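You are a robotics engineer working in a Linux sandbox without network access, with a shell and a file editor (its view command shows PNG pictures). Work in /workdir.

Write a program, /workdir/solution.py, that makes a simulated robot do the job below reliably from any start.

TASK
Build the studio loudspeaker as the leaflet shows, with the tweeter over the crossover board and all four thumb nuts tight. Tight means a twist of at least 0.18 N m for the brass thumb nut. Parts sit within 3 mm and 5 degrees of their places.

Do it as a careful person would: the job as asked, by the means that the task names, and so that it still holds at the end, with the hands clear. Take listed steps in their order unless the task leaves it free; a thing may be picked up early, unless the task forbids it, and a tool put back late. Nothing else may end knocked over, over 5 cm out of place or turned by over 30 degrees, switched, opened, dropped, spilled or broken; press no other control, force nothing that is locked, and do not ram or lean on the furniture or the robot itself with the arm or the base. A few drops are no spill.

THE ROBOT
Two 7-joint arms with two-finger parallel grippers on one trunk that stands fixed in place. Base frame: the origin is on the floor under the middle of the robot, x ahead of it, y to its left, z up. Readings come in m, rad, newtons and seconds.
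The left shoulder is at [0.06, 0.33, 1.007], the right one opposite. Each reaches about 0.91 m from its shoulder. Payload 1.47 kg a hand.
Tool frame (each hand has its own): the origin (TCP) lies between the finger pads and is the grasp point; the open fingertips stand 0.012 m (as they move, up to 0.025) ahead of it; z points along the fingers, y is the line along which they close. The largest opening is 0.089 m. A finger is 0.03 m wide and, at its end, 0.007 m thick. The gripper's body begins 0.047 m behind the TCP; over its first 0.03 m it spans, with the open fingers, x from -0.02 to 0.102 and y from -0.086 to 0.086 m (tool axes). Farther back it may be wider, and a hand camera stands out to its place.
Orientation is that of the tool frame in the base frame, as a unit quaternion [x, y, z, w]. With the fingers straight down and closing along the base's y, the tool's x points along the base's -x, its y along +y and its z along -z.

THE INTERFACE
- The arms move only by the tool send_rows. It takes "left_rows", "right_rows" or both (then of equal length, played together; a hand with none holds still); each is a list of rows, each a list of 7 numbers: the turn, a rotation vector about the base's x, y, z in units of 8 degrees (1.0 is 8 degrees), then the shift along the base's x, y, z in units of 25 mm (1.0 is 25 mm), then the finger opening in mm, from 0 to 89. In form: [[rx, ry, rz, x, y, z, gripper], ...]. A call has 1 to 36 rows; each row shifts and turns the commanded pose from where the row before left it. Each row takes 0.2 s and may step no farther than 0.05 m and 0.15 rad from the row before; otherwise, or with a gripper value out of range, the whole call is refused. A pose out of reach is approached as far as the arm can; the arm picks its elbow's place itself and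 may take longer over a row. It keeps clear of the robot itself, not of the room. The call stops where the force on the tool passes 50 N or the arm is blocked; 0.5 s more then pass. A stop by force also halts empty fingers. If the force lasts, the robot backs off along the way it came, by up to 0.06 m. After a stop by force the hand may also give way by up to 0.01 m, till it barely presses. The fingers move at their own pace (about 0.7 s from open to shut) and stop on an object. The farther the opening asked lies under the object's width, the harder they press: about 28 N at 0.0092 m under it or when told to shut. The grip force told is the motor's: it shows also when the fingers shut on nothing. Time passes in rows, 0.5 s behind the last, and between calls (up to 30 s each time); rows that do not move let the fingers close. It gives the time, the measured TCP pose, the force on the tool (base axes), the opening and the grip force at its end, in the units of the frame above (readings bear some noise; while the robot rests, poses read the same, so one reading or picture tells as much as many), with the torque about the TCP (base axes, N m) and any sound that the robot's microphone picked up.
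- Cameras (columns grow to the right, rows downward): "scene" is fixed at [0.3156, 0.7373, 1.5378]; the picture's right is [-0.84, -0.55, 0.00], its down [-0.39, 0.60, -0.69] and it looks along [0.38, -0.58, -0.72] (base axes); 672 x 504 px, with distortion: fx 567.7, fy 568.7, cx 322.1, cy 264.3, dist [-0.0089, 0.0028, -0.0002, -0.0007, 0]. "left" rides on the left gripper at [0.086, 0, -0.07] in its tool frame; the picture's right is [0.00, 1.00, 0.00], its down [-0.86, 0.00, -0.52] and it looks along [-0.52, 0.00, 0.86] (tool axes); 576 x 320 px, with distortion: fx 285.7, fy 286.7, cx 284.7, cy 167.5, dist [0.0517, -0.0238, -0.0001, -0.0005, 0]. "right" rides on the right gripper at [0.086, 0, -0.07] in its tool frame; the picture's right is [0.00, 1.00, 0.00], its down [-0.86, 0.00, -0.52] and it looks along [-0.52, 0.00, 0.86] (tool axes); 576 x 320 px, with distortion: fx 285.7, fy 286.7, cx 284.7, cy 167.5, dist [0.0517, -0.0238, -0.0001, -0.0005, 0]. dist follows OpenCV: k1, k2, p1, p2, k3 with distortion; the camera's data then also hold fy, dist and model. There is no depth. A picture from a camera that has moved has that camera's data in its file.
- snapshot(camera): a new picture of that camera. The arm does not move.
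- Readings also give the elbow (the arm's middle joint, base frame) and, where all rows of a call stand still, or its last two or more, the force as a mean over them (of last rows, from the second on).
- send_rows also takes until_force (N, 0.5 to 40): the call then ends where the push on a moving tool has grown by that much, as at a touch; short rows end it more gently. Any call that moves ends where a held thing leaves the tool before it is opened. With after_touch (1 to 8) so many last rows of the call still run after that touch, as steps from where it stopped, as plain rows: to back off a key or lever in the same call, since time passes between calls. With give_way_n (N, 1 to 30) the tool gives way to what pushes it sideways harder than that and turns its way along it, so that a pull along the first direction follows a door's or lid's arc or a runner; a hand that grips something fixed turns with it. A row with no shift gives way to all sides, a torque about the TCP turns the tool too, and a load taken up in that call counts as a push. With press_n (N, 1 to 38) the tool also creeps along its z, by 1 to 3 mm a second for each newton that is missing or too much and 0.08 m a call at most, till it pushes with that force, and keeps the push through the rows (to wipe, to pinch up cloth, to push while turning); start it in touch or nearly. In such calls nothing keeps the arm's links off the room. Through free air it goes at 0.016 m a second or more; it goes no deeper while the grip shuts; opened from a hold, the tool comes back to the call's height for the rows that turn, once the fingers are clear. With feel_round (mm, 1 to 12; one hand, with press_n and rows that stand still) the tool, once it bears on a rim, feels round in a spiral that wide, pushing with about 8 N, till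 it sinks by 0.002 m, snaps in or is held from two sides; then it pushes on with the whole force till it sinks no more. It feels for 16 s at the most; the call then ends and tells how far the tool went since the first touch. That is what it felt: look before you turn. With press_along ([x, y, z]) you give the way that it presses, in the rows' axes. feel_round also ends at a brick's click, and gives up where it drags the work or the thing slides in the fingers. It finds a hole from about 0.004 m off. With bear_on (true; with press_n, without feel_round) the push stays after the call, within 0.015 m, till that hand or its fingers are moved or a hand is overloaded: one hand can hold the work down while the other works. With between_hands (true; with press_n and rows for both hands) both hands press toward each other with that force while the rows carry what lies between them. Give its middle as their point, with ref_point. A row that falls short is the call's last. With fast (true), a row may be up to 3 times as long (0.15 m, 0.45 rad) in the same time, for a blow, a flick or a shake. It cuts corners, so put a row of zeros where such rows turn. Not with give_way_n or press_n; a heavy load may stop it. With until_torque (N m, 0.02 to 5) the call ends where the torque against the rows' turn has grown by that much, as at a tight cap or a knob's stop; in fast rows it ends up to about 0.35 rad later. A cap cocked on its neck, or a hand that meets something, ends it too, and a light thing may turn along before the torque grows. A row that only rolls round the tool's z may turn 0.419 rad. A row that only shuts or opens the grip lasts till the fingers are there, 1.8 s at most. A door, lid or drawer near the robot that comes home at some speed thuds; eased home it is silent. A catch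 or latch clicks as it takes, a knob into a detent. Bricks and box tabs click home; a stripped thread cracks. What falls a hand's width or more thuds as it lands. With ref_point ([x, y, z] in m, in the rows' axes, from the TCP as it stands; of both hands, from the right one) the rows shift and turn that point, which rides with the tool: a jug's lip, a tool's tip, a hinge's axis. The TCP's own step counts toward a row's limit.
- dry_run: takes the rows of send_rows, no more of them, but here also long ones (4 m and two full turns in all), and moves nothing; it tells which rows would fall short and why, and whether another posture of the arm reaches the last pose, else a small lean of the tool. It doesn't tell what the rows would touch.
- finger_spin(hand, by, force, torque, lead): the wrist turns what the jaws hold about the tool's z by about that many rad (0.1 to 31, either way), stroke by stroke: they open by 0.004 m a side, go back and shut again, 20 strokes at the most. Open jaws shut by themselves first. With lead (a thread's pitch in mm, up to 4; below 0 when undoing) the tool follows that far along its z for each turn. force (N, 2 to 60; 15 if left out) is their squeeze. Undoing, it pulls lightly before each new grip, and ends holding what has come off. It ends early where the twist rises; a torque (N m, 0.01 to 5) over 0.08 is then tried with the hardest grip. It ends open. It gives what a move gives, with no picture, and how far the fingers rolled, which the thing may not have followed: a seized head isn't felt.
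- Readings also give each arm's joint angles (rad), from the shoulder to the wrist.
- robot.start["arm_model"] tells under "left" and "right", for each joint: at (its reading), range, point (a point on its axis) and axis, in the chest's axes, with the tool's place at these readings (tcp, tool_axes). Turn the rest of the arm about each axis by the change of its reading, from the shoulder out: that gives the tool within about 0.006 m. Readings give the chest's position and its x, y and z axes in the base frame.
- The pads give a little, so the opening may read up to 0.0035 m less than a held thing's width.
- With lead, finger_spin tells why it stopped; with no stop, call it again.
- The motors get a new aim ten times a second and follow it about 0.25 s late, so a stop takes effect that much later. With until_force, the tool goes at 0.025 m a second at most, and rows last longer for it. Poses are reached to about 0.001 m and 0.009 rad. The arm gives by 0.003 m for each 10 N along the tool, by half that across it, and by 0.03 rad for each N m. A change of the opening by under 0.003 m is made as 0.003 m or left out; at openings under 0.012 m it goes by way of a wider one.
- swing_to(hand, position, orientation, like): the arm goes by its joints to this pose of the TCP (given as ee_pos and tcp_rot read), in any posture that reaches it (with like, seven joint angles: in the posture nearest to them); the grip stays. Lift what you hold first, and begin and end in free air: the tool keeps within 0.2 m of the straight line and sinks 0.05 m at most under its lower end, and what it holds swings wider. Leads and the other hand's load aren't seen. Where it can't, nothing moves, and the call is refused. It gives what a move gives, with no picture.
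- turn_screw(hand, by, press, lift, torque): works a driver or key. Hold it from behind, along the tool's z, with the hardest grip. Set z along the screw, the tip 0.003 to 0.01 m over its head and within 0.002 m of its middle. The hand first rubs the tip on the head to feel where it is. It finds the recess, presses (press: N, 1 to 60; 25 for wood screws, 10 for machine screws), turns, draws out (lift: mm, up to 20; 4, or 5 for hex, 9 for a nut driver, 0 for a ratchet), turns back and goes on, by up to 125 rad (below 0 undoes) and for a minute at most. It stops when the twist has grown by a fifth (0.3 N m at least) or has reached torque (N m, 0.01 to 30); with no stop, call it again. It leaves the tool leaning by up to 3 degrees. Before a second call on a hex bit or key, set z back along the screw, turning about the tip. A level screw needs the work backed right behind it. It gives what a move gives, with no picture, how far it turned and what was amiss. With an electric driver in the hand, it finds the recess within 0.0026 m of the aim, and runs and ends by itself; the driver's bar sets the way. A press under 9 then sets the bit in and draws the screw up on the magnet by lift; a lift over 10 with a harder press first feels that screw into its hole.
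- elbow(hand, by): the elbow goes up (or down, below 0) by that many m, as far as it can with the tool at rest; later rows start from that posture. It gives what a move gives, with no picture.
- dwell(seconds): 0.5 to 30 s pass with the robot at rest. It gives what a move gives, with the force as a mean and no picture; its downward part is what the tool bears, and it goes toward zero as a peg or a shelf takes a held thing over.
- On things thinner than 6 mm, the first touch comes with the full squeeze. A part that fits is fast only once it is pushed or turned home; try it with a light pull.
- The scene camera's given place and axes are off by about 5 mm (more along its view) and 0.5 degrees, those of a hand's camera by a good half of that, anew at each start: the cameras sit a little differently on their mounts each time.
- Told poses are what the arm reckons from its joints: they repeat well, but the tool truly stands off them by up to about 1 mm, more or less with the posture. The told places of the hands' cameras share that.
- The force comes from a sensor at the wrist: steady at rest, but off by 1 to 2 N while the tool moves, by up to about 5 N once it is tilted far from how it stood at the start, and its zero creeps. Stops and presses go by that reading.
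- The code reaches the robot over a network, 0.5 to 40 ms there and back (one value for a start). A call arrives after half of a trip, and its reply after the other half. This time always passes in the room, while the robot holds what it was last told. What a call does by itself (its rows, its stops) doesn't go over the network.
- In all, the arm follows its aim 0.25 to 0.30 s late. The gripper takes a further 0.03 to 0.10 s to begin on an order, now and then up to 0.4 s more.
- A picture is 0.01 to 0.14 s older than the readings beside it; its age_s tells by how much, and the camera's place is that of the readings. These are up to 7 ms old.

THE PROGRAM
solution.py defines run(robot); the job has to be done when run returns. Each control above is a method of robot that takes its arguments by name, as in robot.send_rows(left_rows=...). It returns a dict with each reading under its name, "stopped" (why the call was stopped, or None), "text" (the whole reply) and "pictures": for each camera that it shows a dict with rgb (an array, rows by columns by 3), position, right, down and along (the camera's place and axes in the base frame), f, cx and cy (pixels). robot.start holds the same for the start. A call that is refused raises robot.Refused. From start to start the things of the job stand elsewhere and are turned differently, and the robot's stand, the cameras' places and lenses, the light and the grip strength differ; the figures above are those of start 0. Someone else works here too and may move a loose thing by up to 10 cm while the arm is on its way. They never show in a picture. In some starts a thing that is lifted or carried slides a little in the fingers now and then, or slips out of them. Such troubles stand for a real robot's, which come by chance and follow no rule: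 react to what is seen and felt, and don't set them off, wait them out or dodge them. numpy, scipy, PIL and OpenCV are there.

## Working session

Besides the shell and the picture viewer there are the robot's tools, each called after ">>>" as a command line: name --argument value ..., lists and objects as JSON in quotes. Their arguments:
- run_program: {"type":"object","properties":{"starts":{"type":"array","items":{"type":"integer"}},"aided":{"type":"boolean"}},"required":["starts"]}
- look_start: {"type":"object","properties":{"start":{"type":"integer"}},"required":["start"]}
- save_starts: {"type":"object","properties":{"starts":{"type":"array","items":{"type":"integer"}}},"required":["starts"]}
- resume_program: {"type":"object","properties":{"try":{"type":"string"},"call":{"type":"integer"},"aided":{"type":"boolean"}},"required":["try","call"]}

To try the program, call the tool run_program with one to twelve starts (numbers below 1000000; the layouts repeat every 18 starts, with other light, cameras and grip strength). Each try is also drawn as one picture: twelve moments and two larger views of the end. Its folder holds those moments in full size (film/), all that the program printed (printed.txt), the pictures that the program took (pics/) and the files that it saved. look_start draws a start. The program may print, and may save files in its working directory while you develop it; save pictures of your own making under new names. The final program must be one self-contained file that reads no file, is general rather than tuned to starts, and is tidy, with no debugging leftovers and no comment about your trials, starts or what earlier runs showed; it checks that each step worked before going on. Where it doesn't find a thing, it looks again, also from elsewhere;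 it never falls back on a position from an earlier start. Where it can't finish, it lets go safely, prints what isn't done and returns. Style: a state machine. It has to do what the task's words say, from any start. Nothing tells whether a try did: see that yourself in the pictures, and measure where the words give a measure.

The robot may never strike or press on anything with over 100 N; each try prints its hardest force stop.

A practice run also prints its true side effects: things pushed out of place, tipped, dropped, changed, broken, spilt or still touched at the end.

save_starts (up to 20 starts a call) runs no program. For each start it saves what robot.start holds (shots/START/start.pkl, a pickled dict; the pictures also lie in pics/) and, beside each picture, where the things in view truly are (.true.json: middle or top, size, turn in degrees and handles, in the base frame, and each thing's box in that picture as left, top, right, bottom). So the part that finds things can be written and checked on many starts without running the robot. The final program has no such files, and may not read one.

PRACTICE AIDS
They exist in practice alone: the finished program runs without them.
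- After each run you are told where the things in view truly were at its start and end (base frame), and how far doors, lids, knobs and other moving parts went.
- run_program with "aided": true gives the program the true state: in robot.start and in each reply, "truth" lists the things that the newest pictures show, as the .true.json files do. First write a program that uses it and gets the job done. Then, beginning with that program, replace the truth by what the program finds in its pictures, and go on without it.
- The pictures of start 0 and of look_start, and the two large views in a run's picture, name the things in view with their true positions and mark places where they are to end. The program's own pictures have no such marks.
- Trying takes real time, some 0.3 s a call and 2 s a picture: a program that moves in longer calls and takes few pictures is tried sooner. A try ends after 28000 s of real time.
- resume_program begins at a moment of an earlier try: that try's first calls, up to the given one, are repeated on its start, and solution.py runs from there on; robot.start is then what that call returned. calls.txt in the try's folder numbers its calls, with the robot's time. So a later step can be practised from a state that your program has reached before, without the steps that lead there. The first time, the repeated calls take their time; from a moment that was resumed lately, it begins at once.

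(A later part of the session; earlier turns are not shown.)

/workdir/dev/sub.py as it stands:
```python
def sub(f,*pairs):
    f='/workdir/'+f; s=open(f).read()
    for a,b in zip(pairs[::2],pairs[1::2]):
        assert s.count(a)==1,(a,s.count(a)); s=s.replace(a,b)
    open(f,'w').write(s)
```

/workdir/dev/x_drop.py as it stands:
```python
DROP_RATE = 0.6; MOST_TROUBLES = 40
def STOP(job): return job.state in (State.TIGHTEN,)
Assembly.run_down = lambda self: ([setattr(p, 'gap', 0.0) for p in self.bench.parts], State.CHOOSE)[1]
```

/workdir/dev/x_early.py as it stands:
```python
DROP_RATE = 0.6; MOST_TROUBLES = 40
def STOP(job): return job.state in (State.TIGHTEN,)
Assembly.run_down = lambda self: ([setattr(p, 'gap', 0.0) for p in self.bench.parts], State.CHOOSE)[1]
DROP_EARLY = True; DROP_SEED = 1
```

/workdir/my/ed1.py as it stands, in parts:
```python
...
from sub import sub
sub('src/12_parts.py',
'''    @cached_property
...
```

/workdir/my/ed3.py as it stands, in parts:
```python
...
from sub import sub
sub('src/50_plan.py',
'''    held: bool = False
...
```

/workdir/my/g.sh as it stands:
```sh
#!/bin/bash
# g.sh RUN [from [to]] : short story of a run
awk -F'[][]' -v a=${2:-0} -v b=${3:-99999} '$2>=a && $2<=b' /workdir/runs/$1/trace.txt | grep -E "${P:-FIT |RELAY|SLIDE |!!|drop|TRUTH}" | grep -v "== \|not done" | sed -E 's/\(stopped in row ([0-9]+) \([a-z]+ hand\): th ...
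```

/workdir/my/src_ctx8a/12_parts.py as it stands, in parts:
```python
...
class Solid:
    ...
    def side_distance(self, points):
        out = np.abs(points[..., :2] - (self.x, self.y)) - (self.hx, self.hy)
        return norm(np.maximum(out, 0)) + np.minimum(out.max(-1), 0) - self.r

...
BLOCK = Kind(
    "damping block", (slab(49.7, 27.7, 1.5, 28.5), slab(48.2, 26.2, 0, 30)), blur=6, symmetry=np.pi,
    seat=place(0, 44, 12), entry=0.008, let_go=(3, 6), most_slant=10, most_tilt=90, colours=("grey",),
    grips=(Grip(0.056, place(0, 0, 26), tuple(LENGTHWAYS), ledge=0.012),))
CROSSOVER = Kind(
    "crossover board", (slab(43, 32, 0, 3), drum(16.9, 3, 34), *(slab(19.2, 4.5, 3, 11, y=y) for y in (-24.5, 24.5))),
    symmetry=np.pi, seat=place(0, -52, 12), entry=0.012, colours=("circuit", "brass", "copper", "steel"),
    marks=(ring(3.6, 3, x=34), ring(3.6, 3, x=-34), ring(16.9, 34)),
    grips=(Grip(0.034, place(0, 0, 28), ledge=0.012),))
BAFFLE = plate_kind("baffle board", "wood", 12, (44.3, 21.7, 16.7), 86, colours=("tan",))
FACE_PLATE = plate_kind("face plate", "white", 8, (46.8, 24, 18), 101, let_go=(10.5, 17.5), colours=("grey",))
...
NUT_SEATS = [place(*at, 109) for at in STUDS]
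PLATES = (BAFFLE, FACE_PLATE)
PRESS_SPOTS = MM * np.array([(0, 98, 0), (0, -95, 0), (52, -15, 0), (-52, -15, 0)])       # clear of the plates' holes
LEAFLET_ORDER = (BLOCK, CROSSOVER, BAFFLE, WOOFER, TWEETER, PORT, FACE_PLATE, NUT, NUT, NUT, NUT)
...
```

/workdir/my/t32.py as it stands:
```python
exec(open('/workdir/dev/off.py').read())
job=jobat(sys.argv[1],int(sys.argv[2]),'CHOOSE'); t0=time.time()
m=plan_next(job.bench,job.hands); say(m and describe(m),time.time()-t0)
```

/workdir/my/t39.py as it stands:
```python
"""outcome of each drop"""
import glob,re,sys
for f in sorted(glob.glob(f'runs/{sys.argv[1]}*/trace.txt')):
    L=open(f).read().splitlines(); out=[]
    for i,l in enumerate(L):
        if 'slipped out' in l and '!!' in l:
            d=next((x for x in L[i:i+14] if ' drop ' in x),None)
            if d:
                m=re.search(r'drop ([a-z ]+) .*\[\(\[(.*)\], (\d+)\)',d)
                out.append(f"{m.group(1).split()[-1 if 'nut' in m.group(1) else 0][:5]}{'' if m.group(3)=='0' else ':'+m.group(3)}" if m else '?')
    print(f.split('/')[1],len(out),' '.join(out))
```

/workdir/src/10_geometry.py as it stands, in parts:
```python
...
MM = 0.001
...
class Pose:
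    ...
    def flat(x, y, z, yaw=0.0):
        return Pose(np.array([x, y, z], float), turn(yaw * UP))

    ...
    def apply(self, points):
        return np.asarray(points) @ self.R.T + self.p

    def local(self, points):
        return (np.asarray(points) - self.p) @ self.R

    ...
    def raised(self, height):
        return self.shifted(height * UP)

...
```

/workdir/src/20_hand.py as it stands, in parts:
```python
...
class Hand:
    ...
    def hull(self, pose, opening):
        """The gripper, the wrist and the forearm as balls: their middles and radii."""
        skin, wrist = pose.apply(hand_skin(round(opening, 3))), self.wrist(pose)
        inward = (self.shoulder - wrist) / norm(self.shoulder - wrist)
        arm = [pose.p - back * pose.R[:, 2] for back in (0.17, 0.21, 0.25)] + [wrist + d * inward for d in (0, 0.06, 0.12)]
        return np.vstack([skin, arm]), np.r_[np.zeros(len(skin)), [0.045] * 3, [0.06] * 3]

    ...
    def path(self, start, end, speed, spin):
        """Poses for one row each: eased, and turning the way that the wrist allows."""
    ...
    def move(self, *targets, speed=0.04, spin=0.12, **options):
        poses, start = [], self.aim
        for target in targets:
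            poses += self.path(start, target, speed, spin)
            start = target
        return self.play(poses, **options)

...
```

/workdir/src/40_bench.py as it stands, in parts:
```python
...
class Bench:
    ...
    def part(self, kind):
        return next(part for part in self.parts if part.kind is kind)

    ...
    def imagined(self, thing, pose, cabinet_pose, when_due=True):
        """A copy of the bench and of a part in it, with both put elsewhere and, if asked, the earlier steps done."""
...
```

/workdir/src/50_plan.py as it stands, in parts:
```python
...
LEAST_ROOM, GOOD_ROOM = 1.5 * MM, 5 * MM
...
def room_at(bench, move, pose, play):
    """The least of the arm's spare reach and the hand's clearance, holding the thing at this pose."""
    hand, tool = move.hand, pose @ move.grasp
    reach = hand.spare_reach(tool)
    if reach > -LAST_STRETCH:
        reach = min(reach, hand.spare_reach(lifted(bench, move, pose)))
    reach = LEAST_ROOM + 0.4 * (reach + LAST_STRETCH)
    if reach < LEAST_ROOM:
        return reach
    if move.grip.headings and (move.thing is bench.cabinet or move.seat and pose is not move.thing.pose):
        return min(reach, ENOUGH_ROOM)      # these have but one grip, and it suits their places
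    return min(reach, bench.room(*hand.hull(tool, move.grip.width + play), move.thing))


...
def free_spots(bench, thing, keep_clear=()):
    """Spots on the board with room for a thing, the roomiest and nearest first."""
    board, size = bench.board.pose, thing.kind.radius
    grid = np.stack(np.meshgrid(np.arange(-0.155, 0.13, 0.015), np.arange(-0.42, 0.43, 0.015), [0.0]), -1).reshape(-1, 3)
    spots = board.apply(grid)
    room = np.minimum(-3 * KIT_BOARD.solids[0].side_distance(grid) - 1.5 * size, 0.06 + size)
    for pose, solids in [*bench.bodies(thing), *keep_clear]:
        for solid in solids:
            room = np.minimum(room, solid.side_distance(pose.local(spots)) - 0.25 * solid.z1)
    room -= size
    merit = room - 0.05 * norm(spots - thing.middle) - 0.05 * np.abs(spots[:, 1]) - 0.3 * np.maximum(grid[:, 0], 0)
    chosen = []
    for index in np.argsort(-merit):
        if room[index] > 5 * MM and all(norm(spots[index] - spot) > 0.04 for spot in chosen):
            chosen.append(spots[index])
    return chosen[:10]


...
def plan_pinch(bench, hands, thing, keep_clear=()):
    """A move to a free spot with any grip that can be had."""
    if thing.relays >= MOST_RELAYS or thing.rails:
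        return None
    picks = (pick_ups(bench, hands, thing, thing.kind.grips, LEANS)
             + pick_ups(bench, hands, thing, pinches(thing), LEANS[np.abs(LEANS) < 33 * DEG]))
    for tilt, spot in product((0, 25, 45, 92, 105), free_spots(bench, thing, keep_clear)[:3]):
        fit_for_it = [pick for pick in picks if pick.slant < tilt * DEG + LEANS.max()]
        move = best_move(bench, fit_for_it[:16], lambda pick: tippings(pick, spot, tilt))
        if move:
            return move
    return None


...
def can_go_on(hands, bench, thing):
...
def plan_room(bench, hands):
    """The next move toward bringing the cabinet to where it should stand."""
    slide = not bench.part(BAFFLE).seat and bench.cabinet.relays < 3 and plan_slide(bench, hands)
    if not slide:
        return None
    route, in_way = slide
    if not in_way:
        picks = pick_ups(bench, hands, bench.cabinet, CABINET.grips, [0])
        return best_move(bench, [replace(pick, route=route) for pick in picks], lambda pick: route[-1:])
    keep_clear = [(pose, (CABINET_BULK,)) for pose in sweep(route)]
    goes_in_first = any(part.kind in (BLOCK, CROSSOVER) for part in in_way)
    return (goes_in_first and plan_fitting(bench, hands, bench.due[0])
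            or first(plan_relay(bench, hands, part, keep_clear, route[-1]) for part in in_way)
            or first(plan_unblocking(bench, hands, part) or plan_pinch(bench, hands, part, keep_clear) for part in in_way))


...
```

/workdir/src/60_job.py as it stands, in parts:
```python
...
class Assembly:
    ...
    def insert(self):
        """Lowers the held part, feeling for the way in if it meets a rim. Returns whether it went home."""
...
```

```bash
cd /workdir && export P="FIT |RELAY|SLIDE |NUDGE|!!|drop|found|check|missed|flipped|set down|grip" W=150; my/g.sh $(ls runs | tail -1) | head -24
```

```text
[272] NUDGE damping block [ 0.6333 -0.1794 0.7964] [-0.07 0. 0. ]
[289] drop damping block [ 0.6333 -0.1794 0.7679] truth [0.611, -0.194, 0.78], 90)]
[289] found F 0.75 [ 0.6104 -0.2059 0.7803] 89 ERR [-0.5 3.1 0.6] t90
[289] NUDGE damping block [ 0.6105 -0.1799 0.7809] [-0.02 0. 0. ]
[305] drop damping block [ 0.6105 -0.1799 0.7679] truth [0.594, -0.194, 0.78], 90)]
[305] found F 0.73 [ 0.5938 -0.1765 0.7814] 90 ERR [-0.3 2.5 1.4] t90
[305] RELAY thumb nut (0.512,-0.212,t0) right g0 h15/0>h-15/0 ease 12.6 to (0.517,-0.450,t0)
[313] grip 0.0258 27.7 [0.9 0.4 1. ] [-0.08 0.19 -0.59] [ 0.449 0.3 -0.19 ]
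[319] set down 0.0044 [0.9 0.2 1.1]
[324] NUDGE damping block [ 0.5937 -0.2024 0.7813] [-0.04 0. 0. ]
[340] drop damping block [ 0.5937 -0.2024 0.7679] truth [0.562, -0.193, 0.78], 90)]
[340] found F 0.78 [ 0.5611 -0.2053 0.7812] 89 ERR [-0.7 2.7 1.4] t90
[340] RELAY damping block (0.561,-0.205,t89) right gP36 h-16/28>h-15/57 ease -1.6 to (0.771,-0.006,t25)
[348] grip 0.0347 25.7 [ 0.9 -0.9 -0.6] [-0.06 0.91 -0.57] [ 0.449 0.12 -0.134]
[354] set down 0.01 [-2.4 0.9 3.3]
[368] drop damping block [0.7717 0.0048 0.7679] truth [0.773, -0.01, 0.767], 180)]
[368] found R 0.88 [ 0.7723 -0.0104 0.7513] 0 ERR [-0.7 -0.4 -0.7] t180
[368] RELAY damping block (0.772,-0.010,t0) right gP55 h23/16>h15/16 ease 10.8 to (0.772,0.000,t0)
[383] drop damping block [ 0.7731 -0.0075 0.7679] truth [0.773, -0.01, 0.767], 180)]
[383] found L 0.88 [ 0.773 -0.007 0.7529] 0 ERR [0. 3. 0.9] t180
[383] RELAY damping block (0.773,-0.007,t0) right gP55 h24/16>h15/16 ease 10.9 to (0.772,0.000,t0)
[391] grip 0.0561 28 [ 0.3 -0.5 1.2] [ 0.8689 -0.083 -0.322 ] [ 0.492 1.021 -0.11 ]
[397] set down 0.0115 [0.7 0.5 1. ]
[402] RELAY damping block (0.771,0.001,t0) right gP55 h15/16>h15/16 ease 11.1 to (0.772,0.000,t0)
```

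```bash
cd /workdir && cat > my/ed4.py <<'E'
import sys; sys.path.insert(0,'/workdir/dev')
from sub import sub
sub('src/50_plan.py',
'''    return min(reach, bench.room(*hand.hull(tool, move.grip.width + play), move.thing))
''','''    room = min(reach, bench.room(*hand.hull(tool, move.grip.width + play), move.thing))
    if room > LEAST_ROOM and move.thing.kind in OBLONG and not move.seat and pose is not move.thing.pose:
        outline = pose.raised(6 * MM).apply(move.thing.kind.rims)
        return min(room, bench.room(outline, np.full(len(outline), 3 * MM), move.thing))
    return room
''',
'''    for pose, solids in [*bench.bodies(thing), *keep_clear]:
        for solid in solids:
            room = np.minimum(room, solid.side_distance(pose.local(spots)) - 0.25 * solid.z1)
''','''    for bodies, slack in ((bench.bodies(thing), 0.35 * size * (thing.kind in OBLONG)), (keep_clear, 0)):
        for pose, solid in ((pose, solid) for pose, solids in bodies for solid in solids):
            room = np.minimum(room, solid.side_distance(pose.local(spots)) - 0.25 * solid.z1 + slack)
''',
'''free_spots(bench, thing, keep_clear)[:3]):''','''free_spots(bench, thing, keep_clear)[:5]):''',
'''        if move:
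            return move
    return None
''','''        fallen = move and Pose.flat(*spot, move.target.yaw)
        if move and (tilt > 45 or can_go_on(hands, *bench.imagined(thing, fallen, bench.cabinet.pose))):
            return move
        second_best = second_best or (keep_clear or thing in bench.fallen_in) and move
    return second_best or None
''',
'''    for tilt, spot in product((0, 25''','''    second_best = None
    for tilt, spot in product((0, 25''',
'any(part.kind in (BLOCK, CROSSOVER) for','any(part.kind in OBLONG for')
sub('src/12_parts.py','PLATES = (BAFFLE, FACE_PLATE)\n','PLATES, OBLONG = (BAFFLE, FACE_PLATE), (BLOCK, CROSSOVER)\n')
sub('src/50_plan.py','any(part.kind in OBLONG for','any(part.kind in (BLOCK, CROSSOVER) for')
E
python3 my/ed4.py; export OMP_NUM_THREADS=1; timeout 250 python3 my/t32.py 037_start68 340;  timeout 250 python3 my/t32.py 037_start68 368; timeout 250 python3 my/t32.py 031_start61 212; timeout 250 python3 my/t32.py 033_start68 227; timeout 250 python3 my/t32.py 031_start59 240
```

```text
RELAY damping block (0.561,-0.205,t89) left gP36 h-16/32>h-90/56 ease -0.9 to (0.586,-0.241,t25) 0.9515249729156494
RELAY damping block (0.772,-0.010,t0) right g0 h23/24>h75/24 ease 3.4 to (0.607,-0.240,t0) 0.20915603637695312
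RELAY damping block (0.629,0.093,t42) right gP56 h20/28>h75/14 ease 9.4 to (0.606,-0.290,t0) 2.7429358959198
RELAY damping block (0.593,-0.240,t90) right gP30 h-25/8>h-60/45 ease 11.3 to (0.598,-0.290,t45) 2.0911643505096436
RELAY damping block (0.533,-0.130,t11) left g0 h-33/48>h-60/59 ease -3.7 to (0.547,-0.370,t0) 0.2016162872314453
```

```bash
cd /workdir && sed -i 's/(0, 25, 45, 92, 105)/(0, 45, 92, 105)/' src/50_plan.py && sed -i 's/MOST_TROUBLES = 40/MOST_TROUBLES = 50; MOST_STEPS = 600/' dev/x_early.py dev/x_drop.py && python3 build.py dev dev/x_early.py
```

```text
(no output)
```

>>> run_program --starts '[69,70,71,72,73,74]' --aided true

```text
start 69: the program ran to its end; ended at 1801 s after 987 calls; force stops 0; side effects: none; picture: runs/038_start69/film.png
truly, at the start (base frame, m): crossover board middle [0.58, 0.24, 0.769], turned -102.0 degrees; damping block middle [0.56, -0.18, 0.767], turned -90.0 degrees; baffle board middle [0.735, 0.295, 0.774], turned -90.0 degrees; woofer middle [0.565, 0.36, 0.784], turned -90.0 degrees; tweeter middle [0.609, -0.288, 0.769], turned -127.0 degrees; bass port tube middle [0.588, 0.069, 0.78], turned -4.0 degrees; loudspeaker face plate middle [0.735, -0.255, 0.772], turned -90.0 degrees; brass thumb nut middle [0.536, -0.238, 0.761], turned 108.0 degrees; brass thumb nut middle [0.535, 0.035, 0.761], turned 116.0 degrees; brass thumb nut middle [0.501, 0.246, 0.761], turned 170.0 degrees; brass thumb nut middle [0.571, -0.118, 0.761], turned 161.0 degrees; loudspeaker kit board middle [0.655, 0.02, 0.754], turned -90.0 degrees; loudspeaker cabinet middle [0.717, 0.02, 0.814], turned -90.0 degrees
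truly, at the end (base frame, m): baffle board middle [0.637, -0.002, 0.844], turned -90.0 degrees; woofer middle [0.637, 0.036, 0.842], turned -120.0 degrees; tweeter middle [0.661, -0.058, 0.847], turned -123.0 degrees; bass port tube middle [0.604, -0.058, 0.836], turned 15.0 degrees; loudspeaker face plate middle [0.637, -0.002, 0.857], turned -90.0 degrees; brass thumb nut middle [0.58, 0.094, 0.876], turned 139.0 degrees; brass thumb nut middle [0.692, 0.094, 0.876], turned -111.0 degrees; brass thumb nut middle [0.581, -0.098, 0.876], turned 26.0 degrees; brass thumb nut middle [0.693, -0.098, 0.876], turned 73.0 degrees; loudspeaker cabinet middle [0.637, -0.002, 0.814], turned -90.0 degrees; loudspeaker kit board middle [0.655, 0.02, 0.754], turned -90.0 degrees; cassette pack middle [0.725, -0.75, 0.775], turned -87.0 degrees; effects pedal box middle [0.637, -0.77, 0.764], turned -94.0 degrees; address label middle [0.87, -0.71, 0.815], turned -90.0 degrees
calls 987 pics 249 cpu 280

start 70: the program ran to its end; ended at 727 s after 328 calls; force stops 0; side effects: spk nut3 on the floor; spk crossover is still touched; picture: runs/038_start70/film.png
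truly, at the start (base frame, m): crossover board middle [0.521, 0.215, 0.769], turned 65.0 degrees; damping block middle [0.583, -0.408, 0.767], turned 96.0 degrees; baffle board middle [0.735, 0.295, 0.774], turned -90.0 degrees; woofer middle [0.531, 0.454, 0.784], turned 172.0 degrees; tweeter middle [0.594, -0.297, 0.769], turned 127.0 degrees; bass port tube middle [0.6, 0.116, 0.78], turned -144.0 degrees; loudspeaker face plate middle [0.735, -0.255, 0.772], turned -90.0 degrees; brass thumb nut middle [0.576, -0.103, 0.761], turned 12.0 degrees; brass thumb nut middle [0.481, -0.13, 0.761], turned -79.0 degrees; brass thumb nut middle [0.825, -0.073, 0.761], turned -67.0 degrees; brass thumb nut middle [0.502, 0.027, 0.761], turned -171.0 degrees; loudspeaker kit board middle [0.655, 0.02, 0.754], turned -90.0 degrees; loudspeaker cabinet middle [0.717, 0.02, 0.814], turned -90.0 degrees
truly, at the end (base frame, m): crossover board middle [0.563, 0.238, 0.775], turned -83.0 degrees; damping block middle [0.636, 0.043, 0.779], turned 90.0 degrees; baffle board middle [0.735, 0.295, 0.774], turned -90.0 degrees; woofer middle [0.531, 0.454, 0.784], turned 172.0 degrees; tweeter middle [0.594, -0.297, 0.769], turned 127.0 degrees; bass port tube middle [0.517, -0.22, 0.78], turned -159.0 degrees; loudspeaker face plate middle [0.735, -0.255, 0.772], turned -90.0 degrees; brass thumb nut middle [0.608, -0.205, 0.761], turned -128.0 degrees; brass thumb nut middle [0.481, -0.13, 0.761], turned -79.0 degrees; brass thumb nut middle [0.502, -0.041, 0.761], turned -41.0 degrees; loudspeaker kit board middle [0.655, 0.02, 0.754], turned -90.0 degrees; loudspeaker cabinet middle [0.636, -0.002, 0.814], turned -90.0 degrees; cassette pack middle [0.725, -0.75, 0.775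], turned -87.0 degrees; effects pedal box middle [0.637, -0.77, 0.764], turned -94.0 degrees; address label middle [0.87, -0.71, 0.815], turned -90.0 degrees; loudspeaker leaflet middle [1.002, 0.099, 0.873], turned -96.0 degrees
[267] take: the fingers met something on their way to the crossover board
[288] take: the fingers met something on their way to the crossover board
[308] take: the fingers met something on their way to the crossover board
calls 328 pics 94 cpu 133

start 71: the program ran to its end; ended at 1242 s after 681 calls; force stops 0; side effects: none; picture: runs/038_start71/film.png
truly, at the start (base frame, m): crossover board middle [0.576, 0.249, 0.769], turned 158.0 degrees; damping block middle [0.515, 0.129, 0.767], turned -177.0 degrees; baffle board middle [0.735, 0.345, 0.774], turned -90.0 degrees; woofer middle [0.553, 0.49, 0.784], turned -5.0 degrees; tweeter middle [0.594, -0.288, 0.769], turned -135.0 degrees; bass port tube middle [0.601, 0.371, 0.78], turned 91.0 degrees; loudspeaker face plate middle [0.735, -0.205, 0.772], turned -90.0 degrees; brass thumb nut middle [0.815, 0.062, 0.761], turned 179.0 degrees; brass thumb nut middle [0.62, -0.172, 0.761], turned 24.0 degrees; brass thumb nut middle [0.579, 0.13, 0.761], turned -170.0 degrees; brass thumb nut middle [0.502, -0.265, 0.761], turned 75.0 degrees; loudspeaker kit board middle [0.655, 0.07, 0.754], turned -90.0 degrees; loudspeaker cabinet middle [0.717, 0.07, 0.814], turned -90.0 degrees
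truly, at the end (base frame, m): baffle board middle [0.628, 0.035, 0.844], turned -89.0 degrees; woofer middle [0.628, 0.073, 0.842], turned -49.0 degrees; tweeter middle [0.652, -0.021, 0.847], turned -119.0 degrees; bass port tube middle [0.596, -0.022, 0.836], turned 62.0 degrees; loudspeaker face plate middle [0.629, 0.035, 0.857], turned -90.0 degrees; brass thumb nut middle [0.573, -0.062, 0.876], turned 105.0 degrees; brass thumb nut middle [0.685, -0.061, 0.876], turned 38.0 degrees; brass thumb nut middle [0.683, 0.131, 0.876], turned -159.0 degrees; brass thumb nut middle [0.571, 0.13, 0.876], turned 106.0 degrees; loudspeaker cabinet middle [0.628, 0.035, 0.814], turned -90.0 degrees; loudspeaker kit board middle [0.655, 0.07, 0.754], turned -90.0 degrees; cassette pack middle [0.725, -0.7, 0.775], turned -87.0 degrees; effects pedal box middle [0.637, -0.72, 0.764], turned -94.0 degrees; loudspeaker leaflet middle [1.005, 0.008, 0.873], turned -95.0 degrees
calls 681 pics 166 cpu 133

start 72: the program ran to its end; ended at 1221 s after 625 calls; force stops 0; side effects: none; picture: runs/038_start72/film.png
truly, at the start (base frame, m): crossover board middle [0.584, 0.353, 0.769], turned 79.0 degrees; damping block middle [0.535, -0.014, 0.767], turned 3.0 degrees; baffle board middle [0.735, 0.395, 0.774], turned -90.0 degrees; woofer middle [0.565, 0.46, 0.784], turned -90.0 degrees; tweeter middle [0.522, -0.198, 0.769], turned 51.0 degrees; bass port tube middle [0.501, 0.1, 0.78], turned -31.0 degrees; loudspeaker face plate middle [0.735, -0.155, 0.772], turned -90.0 degrees; brass thumb nut middle [0.639, -0.154, 0.761], turned 0.0 degrees; brass thumb nut middle [0.598, -0.135, 0.761], turned -88.0 degrees; brass thumb nut middle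 [0.481, 0.194, 0.761], turned 178.0 degrees; brass thumb nut middle [0.546, -0.105, 0.761], turned 139.0 degrees; loudspeaker kit board middle [0.655, 0.12, 0.754], turned -90.0 degrees; loudspeaker cabinet middle [0.717, 0.12, 0.814], turned -90.0 degrees
truly, at the end (base frame, m): baffle board middle [0.61, 0.076, 0.844], turned -90.0 degrees; woofer middle [0.61, 0.113, 0.842], turned -120.0 degrees; tweeter middle [0.634, 0.02, 0.847], turned 67.0 degrees; bass port tube middle [0.578, 0.019, 0.836], turned -162.0 degrees; loudspeaker face plate middle [0.612, 0.076, 0.857], turned -90.0 degrees; brass thumb nut middle [0.667, -0.021, 0.876], turned 45.0 degrees; brass thumb nut middle [0.667, 0.171, 0.876], turned -72.0 degrees; brass thumb nut middle [0.555, 0.171, 0.876], turned 92.0 degrees; brass thumb nut middle [0.555, -0.021, 0.876], turned -172.0 degrees; loudspeaker cabinet middle [0.611, 0.075, 0.814], turned -90.0 degrees; loudspeaker kit board middle [0.655, 0.12, 0.754], turned -90.0 degrees; cassette pack middle [0.725, -0.65, 0.775], turned -87.0 degrees; effects pedal box middle [0.637, -0.67, 0.764], turned -94.0 degrees; loudspeaker leaflet middle [0.991, 0.069, 0.873], turned -85.0 degrees
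[323] check: the face plate does not seem to sit in its place
calls 625 pics 155 cpu 164

start 73: the program ran to its end; ended at 3350 s after 1608 calls; force stops 0; side effects: none; picture: runs/038_start73/film.png
truly, at the start (base frame, m): crossover board middle [0.563, 0.32, 0.769], turned -90.0 degrees; damping block middle [0.55, -0.114, 0.767], turned 35.0 degrees; baffle board middle [0.735, 0.395, 0.774], turned -90.0 degrees; woofer middle [0.578, 0.558, 0.784], turned 56.0 degrees; tweeter middle [0.521, -0.256, 0.769], turned 6.0 degrees; bass port tube middle [0.559, 0.13, 0.78], turned 169.0 degrees; loudspeaker face plate middle [0.735, -0.155, 0.772], turned -90.0 degrees; brass thumb nut middle [0.53, 0.181, 0.761], turned -176.0 degrees; brass thumb nut middle [0.535, 0.064, 0.761], turned -94.0 degrees; brass thumb nut middle [0.564, -0.011, 0.761], turned 148.0 degrees; brass thumb nut middle [0.595, -0.29, 0.761], turned -57.0 degrees; loudspeaker kit board middle [0.655, 0.12, 0.754], turned -90.0 degrees; loudspeaker cabinet middle [0.717, 0.12, 0.814], turned -90.0 degrees
truly, at the end (base frame, m): baffle board middle [0.597, 0.104, 0.844], turned -90.0 degrees; woofer middle [0.597, 0.142, 0.842], turned 11.0 degrees; tweeter middle [0.62, 0.049, 0.847], turned 22.0 degrees; bass port tube middle [0.565, 0.049, 0.836], turned 148.0 degrees; loudspeaker face plate middle [0.597, 0.104, 0.857], turned -90.0 degrees; brass thumb nut middle [0.653, 0.201, 0.876], turned 156.0 degrees; brass thumb nut middle [0.627, -0.091, 0.763], turned -80.0 degrees; brass thumb nut middle [0.541, 0.201, 0.876], turned -89.0 degrees; brass thumb nut middle [0.653, 0.009, 0.876], turned -20.0 degrees; cassette pack middle [0.725, -0.65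, 0.775], turned -87.0 degrees; effects pedal box middle [0.637, -0.67, 0.764], turned -94.0 degrees; label feeder middle [0.896, -0.61, 0.777], turned -90.0 degrees; loudspeaker cabinet middle [0.597, 0.105, 0.814], turned -90.0 degrees; blue patch lead middle [0.805, 0.739, 0.743]; loudspeaker kit board middle [0.655, 0.12, 0.754], turned -90.0 degrees
[1604] not done: the thumb nut is not in its place
calls 1608 pics 397 cpu 534

start 74: the program ran to its end; ended at 2221 s after 1144 calls; force stops 0; side effects: none; picture: runs/038_start74/film.png
truly, at the start (base frame, m): crossover board middle [0.583, -0.094, 0.769], turned 168.0 degrees; damping block middle [0.587, -0.244, 0.767], turned -63.0 degrees; baffle board middle [0.735, 0.245, 0.774], turned -90.0 degrees; woofer middle [0.527, 0.392, 0.784], turned -106.0 degrees; tweeter middle [0.579, -0.451, 0.769], turned -84.0 degrees; bass port tube middle [0.488, -0.051, 0.78], turned -11.0 degrees; loudspeaker face plate middle [0.735, -0.305, 0.772], turned -90.0 degrees; brass thumb nut middle [0.542, 0.025, 0.761], turned -63.0 degrees; brass thumb nut middle [0.483, -0.235, 0.761], turned -159.0 degrees; brass thumb nut middle [0.762, -0.17, 0.761], turned 91.0 degrees; brass thumb nut middle [0.492, -0.191, 0.761], turned 8.0 degrees; loudspeaker kit board middle [0.655, -0.03, 0.754], turned -90.0 degrees
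truly, at the end (base frame, m): baffle board middle [0.574, -0.071, 0.844], turned -90.0 degrees; woofer middle [0.574, -0.033, 0.842], turned -151.0 degrees; tweeter middle [0.598, -0.127, 0.847], turned -55.0 degrees; bass port tube middle [0.541, -0.127, 0.836], turned -22.0 degrees; loudspeaker face plate middle [0.574, -0.071, 0.857], turned -90.0 degrees; brass thumb nut middle [0.63, 0.025, 0.876], turned 139.0 degrees; brass thumb nut middle [0.518, -0.167, 0.876], turned 123.0 degrees; brass thumb nut middle [0.63, -0.167, 0.876], turned -48.0 degrees; loudspeaker cabinet middle [0.574, -0.071, 0.814], turned -90.0 degrees; loudspeaker kit board middle [0.655, -0.03, 0.754], turned -90.0 degrees; blue patch lead middle [0.805, 0.589, 0.743]; blue patch plug middle [0.781, 0.717, 0.747], turned -9.0 degrees; blue patch plug middle [0.829, 0.717, 0.747], turned -165.0 degrees
calls 1144 pics 294 cpu 434
```

```bash
cd /workdir; python3 my/t39.py $(ls runs | tail -1 | cut -c1-3)
```

```text
038_start69 20 bass bass bass:49 dampi dampi dampi dampi tweet cross cross cross cross tweet tweet bass:83 face face:37 nut nut nut
038_start70 2 cross:180 cross:180
038_start71 10 dampi cross baffl baffl tweet tweet tweet nut nut nut
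038_start72 10 dampi dampi baffl:39 nut nut nut nut nut nut nut
038_start73 26 dampi dampi:120 dampi:121 baffl:23 baffl:24 baffl:41 baffl baffl:5 bass bass face:27 nut nut nut:90 nut nut nut:48 nut:90 nut nut nut:180 nut:180 nut:180 nut:90 nut:90 nut:90
038_start74 18 cross cross:16 bass bass baffl:35 tweet nut nut nut:90 nut nut:180 nut:180 nut:180 nut:180 nut:180 nut nut:90 nut
```

```bash
cd /workdir; ls; ls runs | tail -20; wc -l src/*
```

```text
build.py
dev
my
pics
runs
shots
solution.py
src
start0
031_start58
031_start59
031_start61
032_start61
033_start63
033_start64
033_start65
033_start66
033_start67
033_start68
034_start68
035_start64
036_start68
037_start68
038_start69
038_start70
038_start71
038_start72
038_start73
038_start74
   110 src/10_geometry.py
   341 src/12_parts.py
   199 src/20_hand.py
   306 src/30_vision.py
   161 src/40_bench.py
   134 src/45_finder.py
   442 src/50_plan.py
   574 src/60_job.py
  2267 total
```

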